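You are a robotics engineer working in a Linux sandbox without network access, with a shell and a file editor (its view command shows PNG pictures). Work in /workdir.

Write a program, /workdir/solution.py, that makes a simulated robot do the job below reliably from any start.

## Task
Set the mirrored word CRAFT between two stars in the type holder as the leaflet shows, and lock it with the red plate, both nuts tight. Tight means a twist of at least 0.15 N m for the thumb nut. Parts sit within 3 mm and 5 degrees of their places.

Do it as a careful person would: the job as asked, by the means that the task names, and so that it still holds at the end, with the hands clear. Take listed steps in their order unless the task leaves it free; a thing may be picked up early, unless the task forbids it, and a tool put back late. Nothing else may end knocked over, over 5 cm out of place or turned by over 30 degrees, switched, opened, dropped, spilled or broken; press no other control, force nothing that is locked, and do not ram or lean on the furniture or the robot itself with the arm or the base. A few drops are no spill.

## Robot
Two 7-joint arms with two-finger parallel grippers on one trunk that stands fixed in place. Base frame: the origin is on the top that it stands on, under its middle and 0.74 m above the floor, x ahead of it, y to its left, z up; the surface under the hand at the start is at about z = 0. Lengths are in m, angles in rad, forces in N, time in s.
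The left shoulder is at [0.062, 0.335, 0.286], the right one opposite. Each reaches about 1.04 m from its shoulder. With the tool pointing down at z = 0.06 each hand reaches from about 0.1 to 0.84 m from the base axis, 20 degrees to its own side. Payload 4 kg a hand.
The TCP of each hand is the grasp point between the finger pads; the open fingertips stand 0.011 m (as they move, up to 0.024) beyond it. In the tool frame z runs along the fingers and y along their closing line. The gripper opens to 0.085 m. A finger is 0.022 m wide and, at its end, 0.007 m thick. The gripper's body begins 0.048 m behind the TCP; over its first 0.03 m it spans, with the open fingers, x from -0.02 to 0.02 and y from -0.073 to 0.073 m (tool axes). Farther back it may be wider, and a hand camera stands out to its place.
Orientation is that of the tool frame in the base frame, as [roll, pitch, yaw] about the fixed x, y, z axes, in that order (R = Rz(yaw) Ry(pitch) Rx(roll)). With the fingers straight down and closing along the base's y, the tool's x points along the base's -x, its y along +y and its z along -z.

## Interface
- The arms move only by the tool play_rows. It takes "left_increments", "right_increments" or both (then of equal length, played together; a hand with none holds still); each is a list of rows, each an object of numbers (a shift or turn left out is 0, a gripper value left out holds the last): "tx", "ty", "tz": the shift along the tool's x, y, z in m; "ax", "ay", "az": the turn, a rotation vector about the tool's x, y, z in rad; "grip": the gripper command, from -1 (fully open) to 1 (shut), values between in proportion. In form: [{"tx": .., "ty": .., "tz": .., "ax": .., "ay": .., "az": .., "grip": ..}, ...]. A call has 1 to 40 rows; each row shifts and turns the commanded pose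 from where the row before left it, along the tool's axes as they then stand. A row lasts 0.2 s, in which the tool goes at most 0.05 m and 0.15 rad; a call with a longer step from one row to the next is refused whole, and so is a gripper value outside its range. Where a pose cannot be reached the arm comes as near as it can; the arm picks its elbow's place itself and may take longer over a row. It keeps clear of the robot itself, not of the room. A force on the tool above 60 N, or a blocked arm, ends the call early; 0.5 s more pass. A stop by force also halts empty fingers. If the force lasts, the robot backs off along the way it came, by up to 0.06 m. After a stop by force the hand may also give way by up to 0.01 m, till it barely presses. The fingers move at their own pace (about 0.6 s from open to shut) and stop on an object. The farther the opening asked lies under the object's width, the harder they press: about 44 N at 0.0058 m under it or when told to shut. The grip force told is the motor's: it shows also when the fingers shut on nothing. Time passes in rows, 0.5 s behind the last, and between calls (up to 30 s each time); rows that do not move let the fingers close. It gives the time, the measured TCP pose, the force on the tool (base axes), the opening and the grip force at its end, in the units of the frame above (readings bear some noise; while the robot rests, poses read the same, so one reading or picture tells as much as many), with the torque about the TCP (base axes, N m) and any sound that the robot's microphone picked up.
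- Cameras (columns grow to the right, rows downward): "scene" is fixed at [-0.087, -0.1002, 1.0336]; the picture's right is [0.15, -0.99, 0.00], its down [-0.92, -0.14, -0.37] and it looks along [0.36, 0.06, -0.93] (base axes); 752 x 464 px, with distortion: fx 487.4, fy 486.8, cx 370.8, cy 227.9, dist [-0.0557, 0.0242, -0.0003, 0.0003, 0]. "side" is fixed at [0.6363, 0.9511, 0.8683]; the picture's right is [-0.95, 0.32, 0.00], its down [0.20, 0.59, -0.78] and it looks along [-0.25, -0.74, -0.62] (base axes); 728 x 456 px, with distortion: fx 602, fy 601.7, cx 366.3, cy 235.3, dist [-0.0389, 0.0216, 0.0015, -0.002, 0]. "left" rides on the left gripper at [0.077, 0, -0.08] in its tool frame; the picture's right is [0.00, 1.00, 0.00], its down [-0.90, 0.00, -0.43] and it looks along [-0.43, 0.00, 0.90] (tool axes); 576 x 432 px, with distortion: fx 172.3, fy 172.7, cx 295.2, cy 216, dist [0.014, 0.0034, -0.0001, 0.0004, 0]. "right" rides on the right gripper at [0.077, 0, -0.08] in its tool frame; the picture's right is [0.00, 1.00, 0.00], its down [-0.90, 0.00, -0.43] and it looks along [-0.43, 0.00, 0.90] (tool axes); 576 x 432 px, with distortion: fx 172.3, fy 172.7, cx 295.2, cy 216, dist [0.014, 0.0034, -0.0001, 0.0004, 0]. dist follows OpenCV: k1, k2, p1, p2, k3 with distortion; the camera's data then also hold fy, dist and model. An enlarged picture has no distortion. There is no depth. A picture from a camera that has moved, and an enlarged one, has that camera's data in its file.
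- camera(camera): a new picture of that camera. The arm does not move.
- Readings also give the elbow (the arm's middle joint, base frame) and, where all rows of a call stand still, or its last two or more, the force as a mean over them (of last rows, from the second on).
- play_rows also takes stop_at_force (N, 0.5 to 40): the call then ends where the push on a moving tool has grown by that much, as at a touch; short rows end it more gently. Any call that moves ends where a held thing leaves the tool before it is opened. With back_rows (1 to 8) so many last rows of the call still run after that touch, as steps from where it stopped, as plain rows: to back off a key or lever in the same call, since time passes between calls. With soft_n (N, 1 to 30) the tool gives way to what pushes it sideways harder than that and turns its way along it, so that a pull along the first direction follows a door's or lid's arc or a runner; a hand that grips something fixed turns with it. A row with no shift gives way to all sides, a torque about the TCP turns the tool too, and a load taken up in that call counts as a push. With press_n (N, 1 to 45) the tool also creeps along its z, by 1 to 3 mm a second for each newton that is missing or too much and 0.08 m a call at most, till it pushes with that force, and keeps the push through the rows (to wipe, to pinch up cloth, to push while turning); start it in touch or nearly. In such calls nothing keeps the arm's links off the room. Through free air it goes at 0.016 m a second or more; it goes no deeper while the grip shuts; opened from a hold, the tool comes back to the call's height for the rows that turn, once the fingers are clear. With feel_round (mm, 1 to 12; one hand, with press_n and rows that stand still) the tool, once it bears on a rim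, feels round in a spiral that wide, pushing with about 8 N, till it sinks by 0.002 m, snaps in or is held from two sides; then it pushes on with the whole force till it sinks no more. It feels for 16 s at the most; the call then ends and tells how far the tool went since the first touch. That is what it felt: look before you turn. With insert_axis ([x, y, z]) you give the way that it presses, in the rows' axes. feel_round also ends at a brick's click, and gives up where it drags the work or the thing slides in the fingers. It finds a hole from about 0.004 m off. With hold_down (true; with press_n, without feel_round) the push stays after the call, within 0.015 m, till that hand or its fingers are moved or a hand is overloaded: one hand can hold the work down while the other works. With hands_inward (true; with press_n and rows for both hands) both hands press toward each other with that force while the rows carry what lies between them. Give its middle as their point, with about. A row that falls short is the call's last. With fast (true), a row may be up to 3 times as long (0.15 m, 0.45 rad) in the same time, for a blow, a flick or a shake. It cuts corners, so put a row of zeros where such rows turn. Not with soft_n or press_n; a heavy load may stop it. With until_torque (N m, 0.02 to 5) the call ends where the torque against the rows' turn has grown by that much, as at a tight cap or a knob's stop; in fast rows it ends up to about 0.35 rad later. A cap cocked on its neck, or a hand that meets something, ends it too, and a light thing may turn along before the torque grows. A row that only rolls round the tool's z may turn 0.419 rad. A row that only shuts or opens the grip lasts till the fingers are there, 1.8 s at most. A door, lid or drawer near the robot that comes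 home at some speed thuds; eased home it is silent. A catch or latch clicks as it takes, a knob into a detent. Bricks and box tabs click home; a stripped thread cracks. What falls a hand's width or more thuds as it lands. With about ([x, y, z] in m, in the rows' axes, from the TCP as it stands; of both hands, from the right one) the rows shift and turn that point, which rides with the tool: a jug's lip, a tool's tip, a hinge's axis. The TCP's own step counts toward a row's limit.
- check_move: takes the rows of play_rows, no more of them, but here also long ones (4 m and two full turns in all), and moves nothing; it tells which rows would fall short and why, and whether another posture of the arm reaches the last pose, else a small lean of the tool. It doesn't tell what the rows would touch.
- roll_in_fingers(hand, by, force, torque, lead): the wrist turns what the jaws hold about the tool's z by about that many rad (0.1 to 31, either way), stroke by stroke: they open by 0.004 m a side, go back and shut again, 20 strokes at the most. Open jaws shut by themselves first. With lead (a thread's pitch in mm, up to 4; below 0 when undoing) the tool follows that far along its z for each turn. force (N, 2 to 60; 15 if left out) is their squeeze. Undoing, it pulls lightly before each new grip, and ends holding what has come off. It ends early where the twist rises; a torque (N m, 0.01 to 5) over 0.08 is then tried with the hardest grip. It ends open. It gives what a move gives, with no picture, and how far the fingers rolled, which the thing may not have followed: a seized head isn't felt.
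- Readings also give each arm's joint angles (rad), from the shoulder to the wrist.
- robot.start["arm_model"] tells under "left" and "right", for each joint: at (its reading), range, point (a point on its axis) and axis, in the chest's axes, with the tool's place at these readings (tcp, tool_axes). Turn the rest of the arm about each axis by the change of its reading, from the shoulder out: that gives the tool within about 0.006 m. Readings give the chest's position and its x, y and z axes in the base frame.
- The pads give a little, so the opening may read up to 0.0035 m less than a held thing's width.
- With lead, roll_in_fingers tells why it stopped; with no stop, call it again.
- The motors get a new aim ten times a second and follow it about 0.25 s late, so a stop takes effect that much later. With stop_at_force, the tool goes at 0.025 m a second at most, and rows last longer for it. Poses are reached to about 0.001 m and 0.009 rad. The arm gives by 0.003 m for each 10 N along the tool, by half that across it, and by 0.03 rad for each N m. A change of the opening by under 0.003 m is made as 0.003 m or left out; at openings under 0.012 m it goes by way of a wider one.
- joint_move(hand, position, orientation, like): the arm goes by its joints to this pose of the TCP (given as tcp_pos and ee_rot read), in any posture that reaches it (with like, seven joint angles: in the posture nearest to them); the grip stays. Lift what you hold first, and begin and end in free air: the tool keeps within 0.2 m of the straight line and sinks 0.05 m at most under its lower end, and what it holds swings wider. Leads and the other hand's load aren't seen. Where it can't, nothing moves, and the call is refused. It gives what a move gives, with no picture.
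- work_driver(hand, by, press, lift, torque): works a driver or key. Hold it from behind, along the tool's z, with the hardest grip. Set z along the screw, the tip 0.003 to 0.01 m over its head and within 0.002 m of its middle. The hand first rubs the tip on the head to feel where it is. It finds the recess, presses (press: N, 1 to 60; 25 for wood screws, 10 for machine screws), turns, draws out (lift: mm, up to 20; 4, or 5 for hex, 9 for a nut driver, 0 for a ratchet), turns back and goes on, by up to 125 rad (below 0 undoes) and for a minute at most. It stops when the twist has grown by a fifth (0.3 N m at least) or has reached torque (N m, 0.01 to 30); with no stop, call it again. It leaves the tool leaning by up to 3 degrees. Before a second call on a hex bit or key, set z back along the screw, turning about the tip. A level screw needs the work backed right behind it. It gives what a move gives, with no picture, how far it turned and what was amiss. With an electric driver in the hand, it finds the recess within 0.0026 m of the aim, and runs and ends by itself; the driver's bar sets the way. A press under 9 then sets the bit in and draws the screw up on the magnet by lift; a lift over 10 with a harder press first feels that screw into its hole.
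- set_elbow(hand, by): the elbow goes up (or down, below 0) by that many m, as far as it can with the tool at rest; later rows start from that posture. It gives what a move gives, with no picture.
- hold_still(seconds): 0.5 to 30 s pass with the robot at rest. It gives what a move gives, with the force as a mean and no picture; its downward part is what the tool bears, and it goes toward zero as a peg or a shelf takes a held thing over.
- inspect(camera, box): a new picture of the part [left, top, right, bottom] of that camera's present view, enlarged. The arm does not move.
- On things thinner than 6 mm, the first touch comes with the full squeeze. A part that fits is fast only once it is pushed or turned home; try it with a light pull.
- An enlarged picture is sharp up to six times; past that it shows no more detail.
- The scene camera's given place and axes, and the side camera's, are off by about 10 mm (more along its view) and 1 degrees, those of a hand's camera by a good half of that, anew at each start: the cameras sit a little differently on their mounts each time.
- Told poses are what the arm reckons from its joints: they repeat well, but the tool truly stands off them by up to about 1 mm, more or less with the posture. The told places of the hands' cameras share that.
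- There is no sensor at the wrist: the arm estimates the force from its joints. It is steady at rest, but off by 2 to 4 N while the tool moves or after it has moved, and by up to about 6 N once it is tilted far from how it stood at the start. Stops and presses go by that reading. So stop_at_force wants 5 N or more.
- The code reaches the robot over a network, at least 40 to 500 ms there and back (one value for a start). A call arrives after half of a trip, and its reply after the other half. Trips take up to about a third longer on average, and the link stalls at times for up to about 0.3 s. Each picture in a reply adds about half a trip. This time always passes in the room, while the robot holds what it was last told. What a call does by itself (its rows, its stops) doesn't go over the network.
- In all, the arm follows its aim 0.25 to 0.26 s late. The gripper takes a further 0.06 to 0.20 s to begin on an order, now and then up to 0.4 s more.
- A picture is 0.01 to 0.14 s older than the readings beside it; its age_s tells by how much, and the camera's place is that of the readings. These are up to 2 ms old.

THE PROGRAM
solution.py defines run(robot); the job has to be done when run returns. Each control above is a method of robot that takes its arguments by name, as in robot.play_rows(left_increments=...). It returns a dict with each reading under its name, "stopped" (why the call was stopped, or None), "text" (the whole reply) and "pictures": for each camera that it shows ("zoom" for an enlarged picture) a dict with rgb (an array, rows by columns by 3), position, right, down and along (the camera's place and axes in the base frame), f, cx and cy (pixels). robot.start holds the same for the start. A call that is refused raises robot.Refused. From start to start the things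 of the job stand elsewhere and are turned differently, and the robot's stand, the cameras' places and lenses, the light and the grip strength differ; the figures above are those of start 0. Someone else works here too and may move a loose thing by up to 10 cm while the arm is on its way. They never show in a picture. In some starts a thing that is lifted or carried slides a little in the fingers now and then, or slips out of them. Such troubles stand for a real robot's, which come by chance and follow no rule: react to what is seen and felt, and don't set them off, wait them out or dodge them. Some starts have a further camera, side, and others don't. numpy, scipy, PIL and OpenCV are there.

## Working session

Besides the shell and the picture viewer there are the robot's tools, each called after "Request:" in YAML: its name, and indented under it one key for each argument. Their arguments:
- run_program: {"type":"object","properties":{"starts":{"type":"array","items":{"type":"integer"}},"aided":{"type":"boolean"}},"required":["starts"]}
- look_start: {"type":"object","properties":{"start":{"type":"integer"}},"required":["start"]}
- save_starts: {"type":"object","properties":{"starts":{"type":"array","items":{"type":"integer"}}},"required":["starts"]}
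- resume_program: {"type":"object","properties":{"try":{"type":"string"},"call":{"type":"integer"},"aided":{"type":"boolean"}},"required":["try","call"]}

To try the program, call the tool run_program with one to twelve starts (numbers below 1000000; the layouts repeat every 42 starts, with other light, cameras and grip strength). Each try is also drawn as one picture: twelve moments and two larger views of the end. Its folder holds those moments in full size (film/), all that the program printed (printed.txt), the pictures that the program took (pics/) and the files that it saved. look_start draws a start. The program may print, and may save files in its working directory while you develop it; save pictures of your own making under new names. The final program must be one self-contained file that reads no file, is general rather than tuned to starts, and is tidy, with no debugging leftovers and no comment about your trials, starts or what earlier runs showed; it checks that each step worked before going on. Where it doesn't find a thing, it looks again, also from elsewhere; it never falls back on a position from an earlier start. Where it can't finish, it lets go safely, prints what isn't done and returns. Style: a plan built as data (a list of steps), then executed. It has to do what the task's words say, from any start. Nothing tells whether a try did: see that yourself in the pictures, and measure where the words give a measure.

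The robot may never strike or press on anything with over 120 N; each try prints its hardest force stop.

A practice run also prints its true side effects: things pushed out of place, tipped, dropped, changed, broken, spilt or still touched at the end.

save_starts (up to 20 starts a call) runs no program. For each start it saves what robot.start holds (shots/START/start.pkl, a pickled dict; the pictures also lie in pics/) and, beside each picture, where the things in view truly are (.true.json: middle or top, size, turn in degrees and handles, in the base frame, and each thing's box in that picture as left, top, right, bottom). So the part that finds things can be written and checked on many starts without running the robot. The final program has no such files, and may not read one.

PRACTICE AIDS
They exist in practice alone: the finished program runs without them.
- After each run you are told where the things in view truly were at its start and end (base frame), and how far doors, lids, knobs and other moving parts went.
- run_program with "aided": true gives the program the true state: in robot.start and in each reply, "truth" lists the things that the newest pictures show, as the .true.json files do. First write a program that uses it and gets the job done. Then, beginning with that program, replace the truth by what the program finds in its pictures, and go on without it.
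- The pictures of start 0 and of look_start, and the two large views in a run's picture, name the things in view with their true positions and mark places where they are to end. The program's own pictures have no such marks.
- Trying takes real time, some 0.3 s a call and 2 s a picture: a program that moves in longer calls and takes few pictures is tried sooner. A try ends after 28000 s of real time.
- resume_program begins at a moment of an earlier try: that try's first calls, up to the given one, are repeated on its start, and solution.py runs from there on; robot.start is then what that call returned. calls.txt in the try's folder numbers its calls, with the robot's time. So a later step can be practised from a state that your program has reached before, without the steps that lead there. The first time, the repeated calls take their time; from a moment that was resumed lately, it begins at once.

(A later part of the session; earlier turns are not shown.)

Request:
run_program:
  starts: [3049,3052,3055,3056,3057,3059,3061,3029,3030,3032,3040,3043]

```text
start 3049: the program ran to its end; ended at 915 s after 647 calls; force stops 0; side effects: none; picture: runs/053_start3049/film.png
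truly, at the start (base frame, m): type holder middle [0.344, -0.028, 0.019], turned -90.0 degrees; star type block middle [0.424, -0.015, 0.014], turned -123.0 degrees; letter t type block middle [0.505, 0.173, 0.014], turned 130.0 degrees; letter f type block middle [0.245, 0.001, 0.014], turned -26.0 degrees; letter a type block middle [0.407, 0.151, 0.014], turned -35.0 degrees; letter r type block middle [0.321, 0.405, 0.014], turned -21.0 degrees; letter c type block middle [0.449, 0.07, 0.014], turned 141.0 degrees; star type block middle [0.225, 0.127, 0.014], turned -114.0 degrees; keeper plate middle [0.456, -0.192, 0.015], turned -101.0 degrees; thumb nut middle [0.203, -0.08, 0.006], turned -94.0 degrees; thumb nut middle [0.216, -0.166, 0.006], turned 37.0 degrees; plate rest middle [0.456, -0.192, 0.006], turned -101.0 degrees; letter l type block middle [0.39, 0.27, 0.014], turned -87.0 degrees; letter k type block middle [0.32, 0.21, 0.014], turned -93.0 degrees; leaflet middle [0.664, 0.072, 0.133], turned -96.0 degrees
truly, at the end (base frame, m): type holder middle [0.344, -0.028, 0.019], turned -91.0 degrees; star type block middle [0.345, 0.09, 0.026], turned -91.0 degrees; letter t type block middle [0.345, 0.073, 0.026], turned -90.0 degrees; letter f type block middle [0.345, 0.055, 0.026], turned -90.0 degrees; letter a type block middle [0.345, 0.036, 0.026], turned -90.0 degrees; letter r type block middle [0.344, 0.015, 0.026], turned -90.0 degrees; letter c type block middle [0.344, -0.005, 0.026], turned -91.0 degrees; star type block middle [0.344, -0.023, 0.026], turned -91.0 degrees; keeper plate middle [0.345, 0.033, 0.023], turned 90.0 degrees; thumb nut middle [0.344, -0.069, 0.032], turned 159.0 degrees; thumb nut middle [0.346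, 0.135, 0.032], turned -90.0 degrees; letter l type block middle [0.39, 0.27, 0.014], turned -87.0 degrees; letter k type block middle [0.32, 0.21, 0.014], turned -93.0 degrees
Done: find the leaflet
Done: find the parts
Done: set block 1, *
Done: set block 2, T
Done: set block 3, F
Done: set block 4, A
Done: set block 5, R
Setback in 'set block 6, C': the C slipped out of the fingers
Done: find the parts
Done: set block 6, C
Done: set block 7, *
Done: lay the plate on
Done: put a nut on the stud at the free end
Done: tighten the nut at the free end
Done: put a nut on the stud at the handle
Done: tighten the nut at the handle
Done: take the hands away
real time 997, sim 915, calls 647, pictures 129

start 3052: the program ran to its end; ended at 1720 s after 1132 calls; force stops 0; side effects: none; picture: runs/053_start3052/film.png
truly, at the start (base frame, m): type holder middle [0.48, -0.005, 0.019], turned -178.0 degrees; star type block middle [0.834, 0.025, 0.014], turned -107.0 degrees; letter t type block middle [0.476, 0.144, 0.014], turned -40.0 degrees; letter f type block middle [0.431, 0.218, 0.014], turned 17.0 degrees; letter a type block middle [0.473, -0.138, 0.014], turned -60.0 degrees; letter r type block middle [0.558, -0.102, 0.014], turned 177.0 degrees; letter c type block middle [0.653, -0.193, 0.014], turned 46.0 degrees; star type block middle [0.721, -0.142, 0.014], turned 85.0 degrees; keeper plate middle [0.321, -0.132, 0.015], turned 155.0 degrees; thumb nut middle [0.319, 0.084, 0.006], turned 86.0 degrees; thumb nut middle [0.363, 0.169, 0.006], turned -146.0 degrees; leaflet middle [0.514, -0.377, 0.133], turned -172.0 degrees; plate rest middle [0.321, -0.132, 0.006], turned 155.0 degrees; letter k type block middle [0.71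, -0.02, 0.014], turned 177.0 degrees; letter l type block middle [0.77, -0.09, 0.014], turned -177.0 degrees
truly, at the end (base frame, m): type holder middle [0.479, -0.006, 0.019], turned -178.0 degrees; star type block middle [0.484, -0.006, 0.026], turned -178.0 degrees; letter t type block middle [0.579, -0.002, 0.026], turned -178.0 degrees; letter f type block middle [0.562, -0.003, 0.026], turned -178.0 degrees; letter a type block middle [0.542, -0.004, 0.026], turned -178.0 degrees; letter r type block middle [0.521, -0.004, 0.026], turned -178.0 degrees; letter c type block middle [0.502, -0.005, 0.026], turned -178.0 degrees; star type block middle [0.596, -0.001, 0.026], turned -178.0 degrees; keeper plate middle [0.54, -0.004, 0.023], turned -177.0 degrees; thumb nut middle [0.641, 0.0, 0.032], turned 10.0 degrees; thumb nut middle [0.438, -0.008, 0.032], turned -93.0 degrees; leaflet middle [0.514, -0.377, 0.133], turned -172.0 degrees; plate rest middle [0.321, -0.132, 0.006], turned 155.0 degrees
Done: find the leaflet
Done: find the parts
Done: set block 1, *
Setback in 'set block 2, T': the T slipped out of the fingers
Done: find the parts
Done: set block 2, T
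Done: set block 3, F
Setback in 'set block 4, A': the A slipped out of the fingers
Done: find the parts
Done: set block 4, A
Done: set block 5, R
Done: set block 6, C
Done: set block 7, *
Setback in 'lay the plate on': the plate slipped out of the fingers
Done: find the parts
Setback in 'stand up what has fallen': the left arm did not close its fingers on the plate
Done: find the parts
Done: lay the plate on
Setback in 'put a nut on the stud at the free end': the nut slipped out of the fingers
Done: find the parts
Done: stand up what has fallen
Done: put a nut on the stud at the free end
Done: tighten the nut at the free end
Setback in 'put a nut on the stud at the handle': the nut slipped out of the fingers
Done: find the parts
Setback in 'put a nut on the stud at the handle': the nut is upside down
Done: find the parts
Done: stand up what has fallen
Done: find the parts
Done: stand up what has fallen
Done: put a nut on the stud at the handle
Done: tighten the nut at the handle
Done: take the hands away
real time 1576, sim 1720, calls 1132, pictures 207

start 3055: the program ran to its end; ended at 1076 s after 651 calls; force stops 0; side effects: none; picture: runs/053_start3055/film.png
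truly, at the start (base frame, m): type holder middle [0.275, 0.042, 0.019], turned -90.0 degrees; star type block middle [0.313, 0.506, 0.014], turned 105.0 degrees; letter t type block middle [0.407, 0.263, 0.014], turned 4.0 degrees; letter f type block middle [0.394, 0.361, 0.014], turned 48.0 degrees; letter a type block middle [0.369, 0.192, 0.014], turned -78.0 degrees; letter r type block middle [0.078, 0.057, 0.014], turned -83.0 degrees; letter c type block middle [0.183, 0.072, 0.014], turned 99.0 degrees; star type block middle [0.121, 0.263, 0.014], turned 150.0 degrees; keeper plate middle [0.409, -0.176, 0.015], turned -107.0 degrees; thumb nut middle [0.173, 0.007, 0.006], turned -6.0 degrees; thumb nut middle [0.102, -0.106, 0.006], turned 86.0 degrees; letter l type block middle [0.34, 0.32, 0.014], turned -87.0 degrees; leaflet middle [0.615, 0.17, 0.133], turned -93.0 degrees; plate rest middle [0.409, -0.176, 0.006], turned -107.0 degrees; letter k type block middle [0.27, 0.26, 0.014], turned -93.0 degrees
truly, at the end (base frame, m): type holder middle [0.275, 0.041, 0.019], turned -90.0 degrees; star type block middle [0.276, 0.159, 0.026], turned -90.0 degrees; letter t type block middle [0.275, 0.142, 0.026], turned -90.0 degrees; letter f type block middle [0.276, 0.125, 0.026], turned -90.0 degrees; letter a type block middle [0.275, 0.105, 0.026], turned -90.0 degrees; letter r type block middle [0.275, 0.084, 0.026], turned -90.0 degrees; letter c type block middle [0.275, 0.065, 0.026], turned -90.0 degrees; star type block middle [0.275, 0.046, 0.026], turned -91.0 degrees; keeper plate middle [0.275, 0.102, 0.023], turned -90.0 degrees; thumb nut middle [0.276, 0.204, 0.032], turned -45.0 degrees; thumb nut middle [0.274, 0.0, 0.032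], turned -75.0 degrees; letter l type block middle [0.34, 0.32, 0.014], turned -87.0 degrees; letter k type block middle [0.27, 0.26, 0.014], turned -93.0 degrees; washi tape middle [0.685, -0.6, 0.008], turned -79.0 degrees
Done: find the leaflet
Done: find the parts
Done: set block 1, *
Done: set block 2, T
Done: set block 3, F
Done: set block 4, A
Done: set block 5, R
Done: set block 6, C
Done: set block 7, *
Done: lay the plate on
Done: put a nut on the stud at the free end
Done: tighten the nut at the free end
Done: put a nut on the stud at the handle
Done: tighten the nut at the handle
Done: take the hands away
real time 1083, sim 1076, calls 651, pictures 121

start 3056: the program ran to its end; ended at 906 s after 685 calls; force stops 0; side effects: none; picture: runs/053_start3056/film.png
truly, at the start (base frame, m): type holder middle [0.325, 0.04, 0.019], turned 84.0 degrees; star type block middle [0.435, 0.179, 0.014], turned 78.0 degrees; letter t type block middle [0.224, 0.416, 0.014], turned -32.0 degrees; letter f type block middle [0.193, 0.227, 0.014], turned 18.0 degrees; letter a type block middle [0.49, 0.234, 0.014], turned 69.0 degrees; letter r type block middle [0.342, 0.437, 0.014], turned 125.0 degrees; letter c type block middle [0.277, 0.499, 0.014], turned 61.0 degrees; star type block middle [0.331, 0.262, 0.014], turned 170.0 degrees; keeper plate middle [0.494, -0.015, 0.015], turned -102.0 degrees; thumb nut middle [0.158, 0.057, 0.006], turned -86.0 degrees; thumb nut middle [0.202, -0.126, 0.006], turned -115.0 degrees; plate rest middle [0.494, -0.015, 0.006], turned -102.0 degrees; letter l type block middle [0.39, 0.37, 0.014], turned -87.0 degrees; leaflet middle [0.685, 0.074, 0.133], turned -93.0 degrees; letter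 k type block middle [0.32, 0.31, 0.014], turned -93.0 degrees
truly, at the end (base frame, m): type holder middle [0.325, 0.041, 0.019], turned 84.0 degrees; star type block middle [0.312, -0.077, 0.026], turned 84.0 degrees; letter t type block middle [0.314, -0.06, 0.026], turned 84.0 degrees; letter f type block middle [0.316, -0.042, 0.026], turned 84.0 degrees; letter a type block middle [0.318, -0.023, 0.026], turned 84.0 degrees; letter r type block middle [0.321, -0.002, 0.026], turned 84.0 degrees; letter c type block middle [0.323, 0.017, 0.026], turned 84.0 degrees; star type block middle [0.325, 0.036, 0.026], turned 84.0 degrees; keeper plate middle [0.319, -0.02, 0.023], turned -96.0 degrees; thumb nut middle [0.329, 0.081, 0.032], turned -11.0 degrees; thumb nut middle [0.307, -0.121, 0.032], turned 81.0 degrees; letter l type block middle [0.39, 0.37, 0.014], turned -87.0 degrees; letter k type block middle [0.32, 0.31, 0.014], turned -93.0 degrees
Done: find the leaflet
Setback in 'find the parts': block * is no longer where it was
Done: find the parts
Done: set block 1, *
Done: set block 2, T
Done: set block 3, F
Done: set block 4, A
Done: set block 5, R
Done: set block 6, C
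Done: set block 7, *
Done: lay the plate on
Done: put a nut on the stud at the free end
Done: tighten the nut at the free end
Done: put a nut on the stud at the handle
Done: tighten the nut at the handle
Done: take the hands away
real time 981, sim 906, calls 685, pictures 136

start 3057: the program ran to its end; ended at 1016 s after 682 calls; force stops 0; side effects: none; picture: runs/053_start3057/film.png
truly, at the start (base frame, m): type holder middle [0.23, -0.055, 0.019], turned -90.0 degrees; star type block middle [-0.036, 0.182, 0.014], turned -24.0 degrees; letter t type block middle [0.177, 0.359, 0.014], turned 29.0 degrees; letter f type block middle [0.38, 0.08, 0.014], turned 175.0 degrees; letter a type block middle [0.117, -0.07, 0.014], turned 39.0 degrees; letter r type block middle [0.12, 0.222, 0.014], turned -69.0 degrees; letter c type block middle [0.104, 0.054, 0.014], turned 154.0 degrees; star type block middle [0.269, 0.221, 0.014], turned -19.0 degrees; keeper plate middle [0.358, -0.146, 0.015], turned -93.0 degrees; thumb nut middle [0.133, -0.165, 0.006], turned -14.0 degrees; thumb nut middle [0.237, -0.307, 0.006], turned -59.0 degrees; leaflet middle [0.552, -0.025, 0.133], turned -82.0 degrees; plate rest middle [0.358, -0.146, 0.006], turned -93.0 degrees; letter l type block middle [0.29, 0.27, 0.014], turned -87.0 degrees; eraser middle [0.62, -0.5, 0.006], turned -104.0 degrees; letter k type block middle [0.22, 0.21, 0.014], turned -93.0 degrees
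truly, at the end (base frame, m): type holder middle [0.231, -0.055, 0.019], turned -89.0 degrees; star type block middle [0.23, -0.049, 0.026], turned -89.0 degrees; letter t type block middle [0.229, 0.046, 0.026], turned -89.0 degrees; letter f type block middle [0.229, 0.029, 0.026], turned -89.0 degrees; letter a type block middle [0.23, 0.009, 0.026], turned -89.0 degrees; letter r type block middle [0.23, -0.012, 0.026], turned -89.0 degrees; letter c type block middle [0.23, -0.032, 0.026], turned -89.0 degrees; star type block middle [0.229, 0.063, 0.026], turned -89.0 degrees; keeper plate middle [0.23, 0.007, 0.023], turned -89.0 degrees; thumb nut middle [0.231, -0.096, 0.032], turned -112.0 degrees; thumb nut middle [0.229, 0.108, 0.032], turned -131.0 degrees; letter l type block middle [0.29, 0.27, 0.014], turned -87.0 degrees; washi tape middle [0.635, -0.65, 0.008], turned -79.0 degrees; eraser middle [0.62, -0.5, 0.006], turned -104.0 degrees; letter k type block middle [0.22, 0.21, 0.014], turned -93.0 degrees
Done: find the leaflet
Done: find the parts
Done: set block 1, *
Done: set block 2, T
Done: set block 3, F
Done: set block 4, A
Done: set block 5, R
Done: set block 6, C
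Done: set block 7, *
Done: lay the plate on
Done: put a nut on the stud at the free end
Done: tighten the nut at the free end
Done: put a nut on the stud at the handle
Done: tighten the nut at the handle
Done: take the hands away
real time 1044, sim 1016, calls 682, pictures 124

start 3059: the program ran to its end; ended at 1425 s after 1005 calls; force stops 0; side effects: none; picture: runs/053_start3059/film.png
truly, at the start (base frame, m): type holder middle [0.32, -0.061, 0.019], turned -90.0 degrees; star type block middle [0.547, 0.226, 0.014], turned 127.0 degrees; letter t type block middle [0.468, 0.265, 0.014], turned 178.0 degrees; letter f type block middle [0.429, -0.008, 0.014], turned 99.0 degrees; letter a type block middle [0.337, 0.282, 0.014], turned 34.0 degrees; letter r type block middle [0.188, 0.034, 0.014], turned -90.0 degrees; letter c type block middle [0.257, -0.012, 0.014], turned 69.0 degrees; star type block middle [0.508, 0.393, 0.014], turned -63.0 degrees; keeper plate middle [0.457, -0.163, 0.015], turned -56.0 degrees; thumb nut middle [0.179, -0.133, 0.006], turned 61.0 degrees; thumb nut middle [0.241, -0.286, 0.006], turned -109.0 degrees; letter l type block middle [0.39, 0.27, 0.014], turned -87.0 degrees; letter k type block middle [0.32, 0.21, 0.014], turned -93.0 degrees; plate rest middle [0.457, -0.163, 0.006], turned -56.0 degrees; leaflet middle [0.687, -0.025, 0.133], turned -90.0 degrees
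truly, at the end (base frame, m): type holder middle [0.32, -0.059, 0.019], turned -90.0 degrees; star type block middle [0.32, -0.054, 0.026], turned -90.0 degrees; letter t type block middle [0.321, 0.042, 0.026], turned -90.0 degrees; letter f type block middle [0.32, 0.024, 0.026], turned -90.0 degrees; letter a type block middle [0.32, 0.005, 0.026], turned -90.0 degrees; letter r type block middle [0.32, -0.016, 0.026], turned -90.0 degrees; letter c type block middle [0.32, -0.036, 0.026], turned -90.0 degrees; star type block middle [0.32, 0.059, 0.026], turned -90.0 degrees; keeper plate middle [0.321, 0.002, 0.023], turned -90.0 degrees; thumb nut middle [0.32, -0.1, 0.032], turned 119.0 degrees; thumb nut middle [0.32, 0.104, 0.032], turned 125.0 degrees; letter l type block middle [0.39, 0.27, 0.014], turned -87.0 degrees; letter k type block middle [0.32, 0.21, 0.014], turned -93.0 degrees
Done: find the leaflet
Setback in 'find the parts': block F is no longer where it was
Done: find the parts
Setback in 'set block 1, *': the * slipped out of the fingers
Done: find the parts
Done: stand up what has fallen
Done: find the parts
Done: stand up what has fallen
Done: set block 1, *
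Done: set block 2, T
Done: set block 3, F
Done: set block 4, A
Setback in 'set block 5, R': the R slipped out of the fingers
Done: find the parts
Setback in 'set block 5, R': the R slipped out of the fingers
Done: find the parts
Done: set block 5, R
Setback in 'set block 6, C': the C slipped out of the fingers
Setback in 'find the parts': the left arm did not get where it was sent
Done: find the parts
Done: stand up what has fallen
Done: set block 6, C
Done: set block 7, *
Setback in 'lay the plate on': the plate slipped out of the fingers
Done: find the parts
Done: lay the plate on
Setback in 'put a nut on the stud at the free end': the nut slipped out of the fingers
Done: find the parts
Done: put a nut on the stud at the free end
Done: tighten the nut at the free end
Done: put a nut on the stud at the handle
Done: tighten the nut at the handle
Done: take the hands away
real time 1382, sim 1425, calls 1005, pictures 204

start 3061: the program ran to its end; ended at 1429 s after 1036 calls; force stops 0; side effects: none; picture: runs/053_start3061/film.png
truly, at the start (base frame, m): type holder middle [0.313, -0.078, 0.019], turned -90.0 degrees; star type block middle [0.122, 0.049, 0.014], turned 76.0 degrees; letter t type block middle [0.284, 0.32, 0.014], turned -96.0 degrees; letter f type block middle [0.341, 0.16, 0.014], turned 118.0 degrees; letter a type block middle [0.539, 0.253, 0.014], turned -127.0 degrees; letter r type block middle [0.215, -0.059, 0.014], turned 21.0 degrees; letter c type block middle [0.249, 0.197, 0.014], turned 24.0 degrees; star type block middle [0.404, 0.039, 0.014], turned -43.0 degrees; keeper plate middle [0.425, -0.164, 0.015], turned -85.0 degrees; thumb nut middle [0.236, -0.16, 0.006], turned -126.0 degrees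; thumb nut middle [0.139, -0.271, 0.006], turned -116.0 degrees; plate rest middle [0.425, -0.164, 0.006], turned -85.0 degrees; leaflet middle [0.654, -0.033, 0.133], turned -104.0 degrees; letter l type block middle [0.39, 0.27, 0.014], turned -87.0 degrees; letter k type block middle [0.32, 0.21, 0.014], turned -93.0 degrees
truly, at the end (base frame, m): type holder middle [0.314, -0.077, 0.019], turned -89.0 degrees; star type block middle [0.314, -0.071, 0.026], turned -89.0 degrees; letter t type block middle [0.313, 0.024, 0.026], turned -89.0 degrees; letter f type block middle [0.313, 0.006, 0.026], turned -89.0 degrees; letter a type block middle [0.313, -0.013, 0.026], turned -89.0 degrees; letter r type block middle [0.314, -0.034, 0.026], turned -89.0 degrees; letter c type block middle [0.314, -0.054, 0.026], turned -89.0 degrees; star type block middle [0.313, 0.041, 0.026], turned -89.0 degrees; keeper plate middle [0.314, -0.015, 0.023], turned -89.0 degrees; thumb nut middle [0.312, 0.086, 0.032], turned 68.0 degrees; thumb nut middle [0.315, -0.118, 0.032], turned -124.0 degrees; letter l type block middle [0.39, 0.27, 0.014], turned -87.0 degrees; letter k type block middle [0.32, 0.21, 0.014], turned -93.0 degrees
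Done: find the leaflet
Done: find the parts
Done: set block 1, *
Done: set block 2, T
Done: set block 3, F
Done: set block 4, A
Done: set block 5, R
Done: set block 6, C
Done: set block 7, *
Setback in 'lay the plate on': the plate slipped out of the fingers
Done: find the parts
Done: lay the plate on
Done: put a nut on the stud at the free end
Done: tighten the nut at the free end
Setback in 'put a nut on the stud at the handle': the nut slipped out of the fingers
Done: find the parts
Setback in 'put a nut on the stud at the handle': the nut is upside down
Setback in 'find the parts': the nut slipped out of the fingers
Done: find the parts
Setback in 'stand up what has fallen': the nut slipped out of the fingers
Done: find the parts
Setback in 'stand up what has fallen': the nut slipped out of the fingers
Done: find the parts
Done: stand up what has fallen
Done: find the parts
Setback in 'put a nut on the stud at the handle': the nut is upside down
Done: find the parts
Done: stand up what has fallen
Done: find the parts
Done: stand up what has fallen
Done: put a nut on the stud at the handle
Done: tighten the nut at the handle
Done: take the hands away
real time 1418, sim 1429, calls 1036, pictures 202

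start 3029: the program ran to its end; ended at 1002 s after 616 calls; force stops 0; side effects: none; picture: runs/053_start3029/film.png
truly, at the start (base frame, m): type holder middle [0.428, -0.016, 0.019], turned -179.0 degrees; star type block middle [0.466, -0.103, 0.014], turned 82.0 degrees; letter t type block middle [0.687, -0.066, 0.014], turned 81.0 degrees; letter f type block middle [0.798, -0.143, 0.014], turned 50.0 degrees; letter a type block middle [0.75, 0.056, 0.014], turned -62.0 degrees; letter r type block middle [0.568, -0.081, 0.014], turned -123.0 degrees; letter c type block middle [0.531, -0.135, 0.014], turned 62.0 degrees; star type block middle [0.543, 0.25, 0.014], turned -35.0 degrees; keeper plate middle [0.299, -0.126, 0.015], turned -170.0 degrees; thumb nut middle [0.483, 0.062, 0.006], turned 7.0 degrees; thumb nut middle [0.238, 0.167, 0.006], turned 177.0 degrees; plate rest middle [0.299, -0.126, 0.006], turned -170.0 degrees; leaflet middle [0.643, -0.359, 0.133], turned -171.0 degrees; letter k type block middle [0.71, -0.02, 0.014], turned 177.0 degrees
truly, at the end (base frame, m): type holder middle [0.426, -0.016, 0.019], turned -179.0 degrees; star type block middle [0.543, -0.015, 0.026], turned -179.0 degrees; letter t type block middle [0.526, -0.015, 0.026], turned -179.0 degrees; letter f type block middle [0.509, -0.016, 0.026], turned -179.0 degrees; letter a type block middle [0.489, -0.016, 0.026], turned -179.0 degrees; letter r type block middle [0.468, -0.016, 0.026], turned -179.0 degrees; letter c type block middle [0.449, -0.016, 0.026], turned -179.0 degrees; star type block middle [0.431, -0.016, 0.026], turned -180.0 degrees; keeper plate middle [0.486, -0.015, 0.023], turned -179.0 degrees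; thumb nut middle [0.589, -0.014, 0.032], turned -157.0 degrees; thumb nut middle [0.385, -0.017, 0.032], turned 104.0 degrees; leaflet middle [0.643, -0.359, 0.133], turned -171.0 degrees; plate rest middle [0.299, -0.126, 0.006], turned -170.0 degrees
Done: find the leaflet
Done: find the parts
Done: set block 1, *
Done: set block 2, T
Done: set block 3, F
Done: set block 4, A
Done: set block 5, R
Done: set block 6, C
Done: set block 7, *
Done: lay the plate on
Done: put a nut on the stud at the free end
Done: tighten the nut at the free end
Done: put a nut on the stud at the handle
Done: tighten the nut at the handle
Done: take the hands away
real time 1065, sim 1002, calls 616, pictures 118

start 3030: the program ran to its end; ended at 863 s after 571 calls; force stops 0; side effects: none; picture: runs/053_start3030/film.png
truly, at the start (base frame, m): type holder middle [0.524, 0.005, 0.019], turned -6.0 degrees; star type block middle [0.464, -0.105, 0.014], turned 85.0 degrees; letter t type block middle [0.195, 0.147, 0.014], turned -169.0 degrees; letter f type block middle [0.525, 0.127, 0.014], turned 110.0 degrees; letter a type block middle [0.462, -0.155, 0.014], turned 32.0 degrees; letter r type block middle [0.372, 0.194, 0.014], turned -31.0 degrees; letter c type block middle [0.412, -0.227, 0.014], turned 8.0 degrees; star type block middle [0.159, 0.211, 0.014], turned 154.0 degrees; keeper plate middle [0.767, 0.123, 0.015], turned 11.0 degrees; thumb nut middle [0.595, -0.124, 0.006], turned 98.0 degrees; thumb nut middle [0.713, -0.15, 0.006], turned 36.0 degrees; leaflet middle [0.377, 0.368, 0.133], turned -2.0 degrees; letter k type block middle [0.29, 0.02, 0.014], turned -3.0 degrees; letter l type block middle [0.23, 0.09,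 0.014], turned 3.0 degrees
truly, at the end (base frame, m): type holder middle [0.524, 0.005, 0.019], turned -6.0 degrees; star type block middle [0.407, 0.016, 0.026], turned -6.0 degrees; letter t type block middle [0.423, 0.015, 0.026], turned -6.0 degrees; letter f type block middle [0.441, 0.014, 0.026], turned -5.0 degrees; letter a type block middle [0.46, 0.012, 0.026], turned -5.0 degrees; letter r type block middle [0.481, 0.01, 0.026], turned -5.0 degrees; letter c type block middle [0.501, 0.008, 0.026], turned -5.0 degrees; star type block middle [0.518, 0.006, 0.026], turned -5.0 degrees; keeper plate middle [0.464, 0.011, 0.023], turned -6.0 degrees; thumb nut middle [0.362, 0.021, 0.032], turned 86.0 degrees; thumb nut middle [0.565, 0.001, 0.032], turned 23.0 degrees; leaflet middle [0.377, 0.368, 0.133], turned -2.0 degrees
Done: find the leaflet
Done: find the parts
Done: set block 1, *
Done: set block 2, T
Done: set block 3, F
Done: set block 4, A
Done: set block 5, R
Done: set block 6, C
Done: set block 7, *
Done: lay the plate on
Done: put a nut on the stud at the free end
Done: tighten the nut at the free end
Done: put a nut on the stud at the handle
Done: tighten the nut at the handle
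Done: take the hands away
real time 948, sim 863, calls 571, pictures 119

start 3032: the program ran to its end; ended at 867 s after 673 calls; force stops 0; side effects: none; picture: runs/053_start3032/film.png
truly, at the start (base frame, m): type holder middle [0.468, -0.023, 0.019], turned 87.0 degrees; star type block middle [0.604, -0.014, 0.014], turned -128.0 degrees; letter t type block middle [0.81, -0.137, 0.014], turned -77.0 degrees; letter f type block middle [0.798, 0.108, 0.014], turned -133.0 degrees; letter a type block middle [0.599, 0.105, 0.014], turned -126.0 degrees; letter r type block middle [0.718, 0.097, 0.014], turned 165.0 degrees; letter c type block middle [0.765, 0.216, 0.014], turned 92.0 degrees; star type block middle [0.629, -0.15, 0.014], turned -122.0 degrees; keeper plate middle [0.296, -0.111, 0.015], turned -160.0 degrees; thumb nut middle [0.327, 0.125, 0.006], turned 176.0 degrees; thumb nut middle [0.325, 0.176, 0.006], turned 46.0 degrees; leaflet middle [0.428, -0.347, 0.133], turned 179.0 degrees; plate rest middle [0.296, -0.111, 0.006], turned -160.0 degrees; letter k type block middle [0.71, -0.02, 0.014], turned 177.0 degrees; letter l type block middle [0.77, -0.09, 0.014], turned -177.0 degrees
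truly, at the end (base frame, m): type holder middle [0.468, -0.023, 0.019], turned 87.0 degrees; star type block middle [0.468, -0.029, 0.026], turned 87.0 degrees; letter t type block middle [0.464, -0.124, 0.026], turned 87.0 degrees; letter f type block middle [0.464, -0.107, 0.026], turned 87.0 degrees; letter a type block middle [0.465, -0.087, 0.026], turned 87.0 degrees; letter r type block middle [0.466, -0.066, 0.026], turned 87.0 degrees; letter c type block middle [0.467, -0.047, 0.026], turned 87.0 degrees; star type block middle [0.462, -0.141, 0.026], turned 87.0 degrees; keeper plate middle [0.466, -0.085, 0.023], turned -93.0 degrees; thumb nut middle [0.47, 0.017, 0.032], turned -113.0 degrees; thumb nut middle [0.461, -0.186, 0.032], turned 117.0 degrees; leaflet middle [0.428, -0.347, 0.133], turned 179.0 degrees; plate rest middle [0.296, -0.111, 0.006], turned -160.0 degrees
Done: find the leaflet
Done: find the parts
Done: set block 1, *
Done: set block 2, T
Done: set block 3, F
Done: set block 4, A
Done: set block 5, R
Done: set block 6, C
Done: set block 7, *
Done: lay the plate on
Done: put a nut on the stud at the free end
Done: tighten the nut at the free end
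Done: put a nut on the stud at the handle
Done: tighten the nut at the handle
Done: take the hands away
real time 983, sim 867, calls 673, pictures 120

start 3040: the program ran to its end; ended at 914 s after 721 calls; force stops 0; side effects: none; picture: runs/053_start3040/film.png
truly, at the start (base frame, m): type holder middle [0.697, 0.033, 0.019], turned 6.0 degrees; star type block middle [0.539, -0.044, 0.014], turned 75.0 degrees; letter t type block middle [0.321, 0.035, 0.014], turned -75.0 degrees; letter f type block middle [0.369, 0.175, 0.014], turned -166.0 degrees; letter a type block middle [0.419, 0.107, 0.014], turned 34.0 degrees; letter r type block middle [0.444, -0.015, 0.014], turned -173.0 degrees; letter c type block middle [0.316, -0.146, 0.014], turned -153.0 degrees; star type block middle [0.545, -0.127, 0.014], turned 86.0 degrees; keeper plate middle [0.74, 0.142, 0.015], turned 4.0 degrees; thumb nut middle [0.608, -0.085, 0.006], turned 97.0 degrees; thumb nut middle [0.925, -0.005, 0.006], turned -14.0 degrees; leaflet middle [0.601, 0.342, 0.133], turned 4.0 degrees; letter l type block middle [0.33, 0.09, 0.014], turned 3.0 degrees; letter k type block middle [0.39, 0.02, 0.014], turned -3.0 degrees; plate rest middle [0.74, 0.142, 0.006], turned 4.0 degrees
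truly, at the end (base frame, m): type holder middle [0.669, 0.049, 0.019], turned 6.0 degrees; star type block middle [0.551, 0.037, 0.026], turned 6.0 degrees; letter t type block middle [0.568, 0.038, 0.026], turned 6.0 degrees; letter f type block middle [0.586, 0.04, 0.026], turned 6.0 degrees; letter a type block middle [0.605, 0.042, 0.026], turned 6.0 degrees; letter r type block middle [0.626, 0.044, 0.026], turned 6.0 degrees; letter c type block middle [0.646, 0.046, 0.026], turned 5.0 degrees; star type block middle [0.664, 0.048, 0.026], turned 6.0 degrees; keeper plate middle [0.609, 0.042, 0.023], turned 6.0 degrees; thumb nut middle [0.507, 0.032, 0.032], turned 87.0 degrees; thumb nut middle [0.71, 0.053, 0.032], turned -23.0 degrees; leaflet middle [0.601, 0.342, 0.133], turned 4.0 degrees; letter l type block middle [0.33, 0.09, 0.014], turned 3.0 degrees; letter k type block middle [0.39, 0.02, 0.014], turned -3.0 degrees
Done: find the leaflet
Done: find the parts
Done: draw the holder within reach
Done: set block 1, *
Done: set block 2, T
Done: set block 3, F
Done: set block 4, A
Done: set block 5, R
Done: set block 6, C
Done: set block 7, *
Done: lay the plate on
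Done: put a nut on the stud at the free end
Done: tighten the nut at the free end
Done: put a nut on the stud at the handle
Done: tighten the nut at the handle
Done: take the hands away
real time 1006, sim 914, calls 721, pictures 126

start 3043: the program ran to its end; ended at 888 s after 618 calls; force stops 0; side effects: none; picture: runs/053_start3043/film.png
truly, at the start (base frame, m): type holder middle [0.451, -0.043, 0.019], turned 178.0 degrees; star type block middle [0.703, -0.082, 0.014], turned 161.0 degrees; letter t type block middle [0.764, -0.159, 0.014], turned -18.0 degrees; letter f type block middle [0.751, -0.233, 0.014], turned 113.0 degrees; letter a type block middle [0.472, -0.109, 0.014], turned -104.0 degrees; letter r type block middle [0.426, 0.057, 0.014], turned 30.0 degrees; letter c type block middle [0.747, 0.159, 0.014], turned -138.0 degrees; star type block middle [0.867, 0.146, 0.014], turned 95.0 degrees; keeper plate middle [0.39, -0.219, 0.015], turned 178.0 degrees; thumb nut middle [0.443, 0.105, 0.006], turned 90.0 degrees; thumb nut middle [0.32, 0.183, 0.006], turned -153.0 degrees; leaflet middle [0.518, -0.407, 0.133], turned 180.0 degrees; plate rest middle [0.39, -0.219, 0.006], turned 178.0 degrees; letter k type block middle [0.71, -0.02, 0.014], turned 177.0 degrees; letter l type block middle [0.77, -0.09, 0.014], turned -177.0 degrees
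truly, at the end (base frame, m): type holder middle [0.451, -0.043, 0.019], turned 178.0 degrees; star type block middle [0.569, -0.048, 0.026], turned 178.0 degrees; letter t type block middle [0.552, -0.047, 0.026], turned 178.0 degrees; letter f type block middle [0.534, -0.046, 0.026], turned 178.0 degrees; letter a type block middle [0.515, -0.046, 0.026], turned 178.0 degrees; letter r type block middle [0.494, -0.045, 0.026], turned 178.0 degrees; letter c type block middle [0.474, -0.044, 0.026], turned 178.0 degrees; star type block middle [0.457, -0.043, 0.026], turned 178.0 degrees; keeper plate middle [0.512, -0.045, 0.023], turned 178.0 degrees; thumb nut middle [0.41, -0.042, 0.032], turned 18.0 degrees; thumb nut middle [0.614, -0.05, 0.032], turned 138.0 degrees; leaflet middle [0.518, -0.407, 0.133], turned 180.0 degrees; plate rest middle [0.39, -0.219, 0.006], turned 178.0 degrees
Done: find the leaflet
Done: find the parts
Done: set block 1, *
Done: set block 2, T
Done: set block 3, F
Done: set block 4, A
Done: set block 5, R
Done: set block 6, C
Done: set block 7, *
Done: lay the plate on
Done: put a nut on the stud at the free end
Done: tighten the nut at the free end
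Done: put a nut on the stud at the handle
Done: tighten the nut at the handle
Done: take the hands away
real time 971, sim 888, calls 618, pictures 119
```

```bash
cd /workdir; ls dev dev/bak; cat dev/build.sh; wc -l dev/p*.py; ls runs | tail -30
```

```text
dev:
bak
build.sh
cal1.py
d.sh
e1.py
e10.py
e11.py
e12.py
e13.py
e14.py
e2.py
e3.py
e4.py
e5.py
e6.py
e7.py
e8.py
e9.py
ed.py
hook.py
lg.py
m.py
meas.py
mont.py
p0_models.py
p1_vision.py
p2_arm.py
p3_cell.py
p4_job.py
pm.py
rec.py
res.sh
sf.py
ss.py
summ.py
t1.py
t10.py
t11.py
t12.py
t13.py
t14.py
t15.py
t16.py
t17.py
t18.py
t19.py
t2.py
t20.py
t21.py
t22.py
t23.py
t24.py
t25.py
t26.py
t27.py
t28.py
t29.py
t3.py
t30.py
t31.py
t32.py
t33.py
t34.py
t35.py
t36.py
t37.py
t38.py
t39.py
t4.py
t40.py
t41.py
t42.py
t43.py
t44.py
t45.py
t46.py
t5.py
t6.py
t7.py
t8.py
t8.txt
t9.py
t_avg.py
t_mask.py
t_wide.py
tint.py
tr.py
x1.py
xd.py
xe.py
xlib.py
xr.py
xs.py
xt.py

dev/bak:
029
035
038
040
042
045
052
p0_models.py
p1_vision.py
p2_arm.py
p3_cell.py
p4_job.py
solution_023.py
solution_024.py
solution_029.py
#!/bin/bash
# build.sh [extra files]: solution.py = parts + extras
cd /workdir/dev; cat p0_models.py p1_vision.py p2_arm.py p3_cell.py p4_job.py "$@" > ../solution.py; python3 -m py_compile ../solution.py; rm -rf ../__pycache__; wc -l ../solution.py
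   313 dev/p0_models.py
   331 dev/p1_vision.py
   310 dev/p2_arm.py
   511 dev/p3_cell.py
   688 dev/p4_job.py
     8 dev/pm.py
  2161 total
050_start3035
050_start3037
050_start3038
050_start3044
050_start3046
051_start3038
052_start3028
052_start3048
052_start3050
052_start3051
052_start3053
052_start3054
052_start3058
052_start3060
052_start3062
052_start3063
052_start3064
052_start3065
053_start3029
053_start3030
053_start3032
053_start3040
053_start3043
053_start3049
053_start3052
053_start3055
053_start3056
053_start3057
053_start3059
053_start3061
```

```bash
cd /workdir; cat runs/053_start3059/printed.txt; echo ------; head -80 runs/053_start3059/dbg.txt
```

```text
Done: find the leaflet
Setback in 'find the parts': block F is no longer where it was
Done: find the parts
Setback in 'set block 1, *': the * slipped out of the fingers
Done: find the parts
Done: stand up what has fallen
Done: find the parts
Done: stand up what has fallen
Done: set block 1, *
Done: set block 2, T
Done: set block 3, F
Done: set block 4, A
Setback in 'set block 5, R': the R slipped out of the fingers
Done: find the parts
Setback in 'set block 5, R': the R slipped out of the fingers
Done: find the parts
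Done: set block 5, R
Setback in 'set block 6, C': the C slipped out of the fingers
Setback in 'find the parts': the left arm did not get where it was sent
Done: find the parts
Done: stand up what has fallen
Done: set block 6, C
Done: set block 7, *
Setback in 'lay the plate on': the plate slipped out of the fingers
Done: find the parts
Done: lay the plate on
Setback in 'put a nut on the stud at the free end': the nut slipped out of the fingers
Done: find the parts
Done: put a nut on the stud at the free end
Done: tighten the nut at the free end
Done: put a nut on the stud at the handle
Done: tighten the nut at the handle
Done: take the hands away
real time 1382, sim 1425, calls 1005, pictures 204
------
[  0   0   0.0] STEP 0 at call 0
[  1   0   1.0] straight None (410.9 205.9 320.0|-180.0) err [0.00 -0.40 -0.20|0.0 -0.0 0.0] F [0.1, 2.7, -0.6] 
[  2   0   1.9] straight None (492.2 -231.3 320.0|-180.0) err [-0.00 0.10 -0.10|-0.0 0.0 -0.0] F [0.7, 1.8, 0.2] 
[  3   1   1.9] find_leaflet 0.82 (628.1 4.4 0.0|-88.3) 
[  4   2   1.9] find_leaflet 0.57 (671.5 -17.2 0.0|-88.3) 
[  6   3   5.5] find_leaflet 0.20 (426.3 -59.3 0.0|-116.6) 
[  8   4   7.8] find_leaflet 0.52 (672.4 -24.7 0.0|-90.0) 
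[  8   4   7.8] >> Done: find the leaflet
[  8   4   7.8] STEP 1 at call 8
[ 11   4  17.3] travel right (283.8 -612.0 200.0|-51.6) err [-0.91 0.02 -1.60|-1.6 -3.0 6.0] j [-1.    0.26 -0.12  1.94  0.04  0.96 -0.04] (5.1s)
[ 14   4  26.4] travel left (440.0 170.0 320.0|91.7) err [-0.39 -0.51 -0.10|-1.6 0.0 -1.0] j [ 0.47  0.25  0.1   1.53 -0.03  1.36 -1.97] (5.2s)
[ 16   5  27.5] find_leaflet 0.13 (499.7 235.4 0.0|-110.0) (4.8s)
[ 16   5  27.5] spots small thing 10 
[ 16   5  27.5] spots nut 0 
[ 17   6  27.5]   supports [0.95, 0.64, 0.59]
[ 17   6  27.5] recognise F (430.0 -17.3 0.0|98.5) (4.1s)
[ 19   6  35.0] travel left (400.9 10.1 200.0|-43.2) err [-0.63 -0.42 0.20|-0.4 -4.0 0.3] j [ 0.48  0.51 -0.41  1.58  0.22  1.09 -0.19] 
[ 21   7  36.2] search F 0.92 (424.7 -5.0 0.0|98.5) 
[ 21   7  36.2] fit sup 1.00 n [(24, 24)] (423.2 -3.4 -10.6|99.0) d[1.80 1.19 -10.56|1.3 0.7 9.2] 
[ 23   7  39.6] travel left (480.5 1.0 85.0|-128.6) err [0.10 -0.19 -0.50|-0.4 2.0 -1.0] j [ 0.28  0.88 -0.7   1.47  0.62  1.02  1.11] 
[ 25   8  40.8] search F 0.92 (430.6 -3.3 0.0|99.0) 
[ 25   8  40.8] fit sup 1.00 n [(24, 24)] (430.5 -3.6 -0.1|99.1) d[-0.26 0.14 -0.13|0.0 2.5 1.2] 
[ 27   8  44.5] travel left (371.7 44.3 80.0|-42.5) err [-0.53 -0.21 0.10|1.6 5.0 -0.0] j [ 0.53  0.6  -0.3   1.9   0.27  0.67 -0.26] 
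[ 29   9  45.6] search F 0.16 (414.0 -34.8 0.0|94.0) 
[ 29   9  45.6] fit sup 0.54 n [(16, 24)] (413.8 -35.2 -1.9|94.9) d[-0.36 0.20 -1.92|-1.3 0.7 14.9] 
[ 29   9  45.6] >> Setback in 'find the parts': block F is no longer where it was
[ 29   9  45.6] STEP 100 at call 29
[ 32   9  51.1] travel left (440.0 170.0 320.0|91.7) err [0.10 0.10 0.20|-1.6 -3.0 -4.0] j [ 0.57  0.25  0.24  1.53 -0.06  1.36 -1.94] (3.2s)
[ 34  10  52.3] find_leaflet 0.16 (485.9 122.9 0.0|-144.8) 
[ 34  10  52.3] spots small thing 9 
[ 34  10  52.3] spots nut 0 
[ 35  11  52.3]   supports [1.0, 0.36]
[ 35  11  52.3] recognise * (507.2 392.3 0.0|-62.8) 
[ 37  11  58.2] travel left (467.6 386.8 200.0|7.9) err [0.30 -0.41 -0.10|3.6 -7.0 0.4] j [-0.07  0.36  0.09  1.78 -0.04  1.01  0.04] 
[ 39  12  59.4] search * 0.95 (507.8 393.2 0.0|-62.8) 
[ 39  12  59.4] fit sup 1.00 n [(20, 20)] (507.7 392.9 -1.2|-62.8) d[0.13 -0.25 -1.17|0.1 0.1 0.8] 
[ 41  12  62.9] travel left (533.1 439.3 85.0|-78.0) err [0.94 -0.60 0.40|-3.6 -2.0 5.9] j [-0.4   0.7  -0.27  1.67  0.24  0.81  1.39] 
[ 43  13  64.0] search * 0.95 (506.3 398.4 0.0|-62.8) 
[ 43  13  64.0] fit sup 1.00 n [(20, 20)] (505.1 399.3 -4.0|-62.7) d[-1.32 -0.60 -3.98|0.2 -0.8 1.8] 
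[ 45  13  67.7] travel left (431.4 382.7 80.0|8.1) err [0.28 -0.36 0.10|-3.6 3.0 -4.0] j [-0.04  0.51  0.14  2.07 -0.13  0.57  0.13] 
[ 47  14  68.8] search * 0.95 (507.6 393.5 0.0|-62.7) 
[ 47  14  68.8] fit sup 1.00 n [(20, 20)] (507.9 393.4 0.7|-62.7) d[0.22 0.17 0.70|-0.2 -0.2 0.5] 
[ 49  14  70.3] travel left (507.8 393.5 75.0|8.1) err [0.76 0.48 0.30|-1.6 0.0 -0.2] j [-0.05  0.64  0.14  1.81 -0.13  0.71  0.12] 
[ 51  15  71.4] search * 0.92 (507.3 393.2 0.0|-62.7) 
[ 51  15  71.4] fit sup 1.00 n [(20, 20)] (505.5 392.9 -3.2|-62.7) d[-0.50 -1.81 -3.21|1.4 -1.1 -0.0] 
[ 53  15  74.9] travel left (550.6 356.2 85.0|94.0) err [0.46 0.61 1.00|1.6 5.0 -1.6] j [ 0.29  0.73  0.56  1.67 -0.47  0.88 -1.19] 
[ 55  16  76.0] search * 0.95 (507.9 393.3 0.0|-62.9) 
[ 55  16  76.0] fit sup 1.00 n [(20, 20)] (507.3 392.5 -3.0|-62.9) d[0.44 -0.99 -3.00|0.7 0.6 -0.6] 
[ 55  16  76.0] calibrate left [-1.08 -1.44 -11.30|1.9 0.6 3.5] (25.5s)
[ 58  16  81.8] travel left (318.1 99.8 220.0|-45.8) err [-1.07 -0.13 -0.90|-1.6 -0.0 5.0] j [ 0.67  0.19 -0.06  1.94  0.01  1.    0.07] 
[ 60  17  82.9] find_leaflet 0.14 (375.3 -27.0 0.0|-89.7) (4.7s)
[ 60  17  82.9] search plate 0.36 (350.2 -156.0 12.0|50.6) (3.7s)
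[ 60  17  82.9] search holder 0.88 (319.4 2.3 0.0|-89.2) (8.8s)
[ 61  18  82.9] search holder 0.90 (320.9 2.3 0.0|-89.2) 
[ 61  18  82.9] fit sup 0.86 n [(95, 96)] (320.6 0.4 -0.5|-90.0) d[1.91 -0.29 -0.50|0.4 0.1 -13.4] 
[ 61  18  82.9] toward_handle (320.6 0.4 0.0|-90.0) [0.6, 0.27] 
[ 61  18  82.9] spots small thing 9 
[ 61  18  82.9] spots nut 1 
[ 62  19  82.9]   supports [0.95, 0.59, 0.32]
[ 62  19  82.9] recognise L (390.2 271.0 0.0|-87.1) (7.2s)
[ 63  20  82.9]   supports [0.83, 0.5, 0.43, 0.36]
[ 63  20  82.9] recognise K (320.1 210.8 0.0|-92.9) (8.0s)
[ 64  21  82.9]   supports [0.86, 0.29]
[ 64  21  82.9] recognise C (257.8 -11.5 0.0|69.6) (6.9s)
[ 65  22  82.9]   supports [0.43, 0.32]
[ 65  22  82.9] recognise small thing (345.1 269.6 0.0|-0.0) (6.2s)
[ 66  23  82.9]   supports [0.81]
[ 66  23  82.9] recognise * (508.1 394.5 0.0|-62.8) (5.8s)
[ 67  24  82.9]   supports [1.0, 0.71]
[ 67  24  82.9] recognise F (523.1 1.9 0.0|95.8) (6.1s)
[ 68  25  82.9]   supports [1.0, 0.59]
[ 68  25  82.9] recognise T (467.9 265.3 0.0|178.3) (6.4s)
[ 69  26  82.9]   supports [1.0, 0.33, 0.18]
[ 69  26  82.9] recognise R (188.3 34.0 0.0|-89.7) (6.4s)
[ 70  27  82.9]   supports [0.71, 0.41]
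[ 70  27  82.9] recognise nut (179.7 -132.8 0.0|0.0) (5.2s)
[ 70  27  82.9] scan KNOWN leaflet(628.1 4.4 0.0|-88.3) holder(320.6 0.4 0.0|-90.0) L(390.2 271.0 0.0|-87.1) K(320.1 210.8 0.0|-92.9) C(257.8 -11.5 0.0|69.6) small thing(345.1 269.6 0.0|-0.0) *(508.1 394.5 0.0|-62.8) F(523.1 1.9 0.0|95.8) T(467.9 265.3 0.0|178.3) R(188.3 34.0 0.0|-89.7) nut(179.7 -132.8 0.0|0.0) (82.3s)
[ 72  27 104.8] travel left (440.0 170.0 320.0|91.7) err [0.91 -0.47 0.00|-1.6 2.0 -6.0] j [ 0.71  0.25  0.41  1.54 -0.1   1.37 -1.9 ] (3.1s)
[ 74  28 106.0] find_leaflet 0.14 (529.8 8.9 0.0|-140.0) (3.0s)
[ 74  28 106.0] search plate 0.87 (455.9 -159.5 12.0|123.8) 
```

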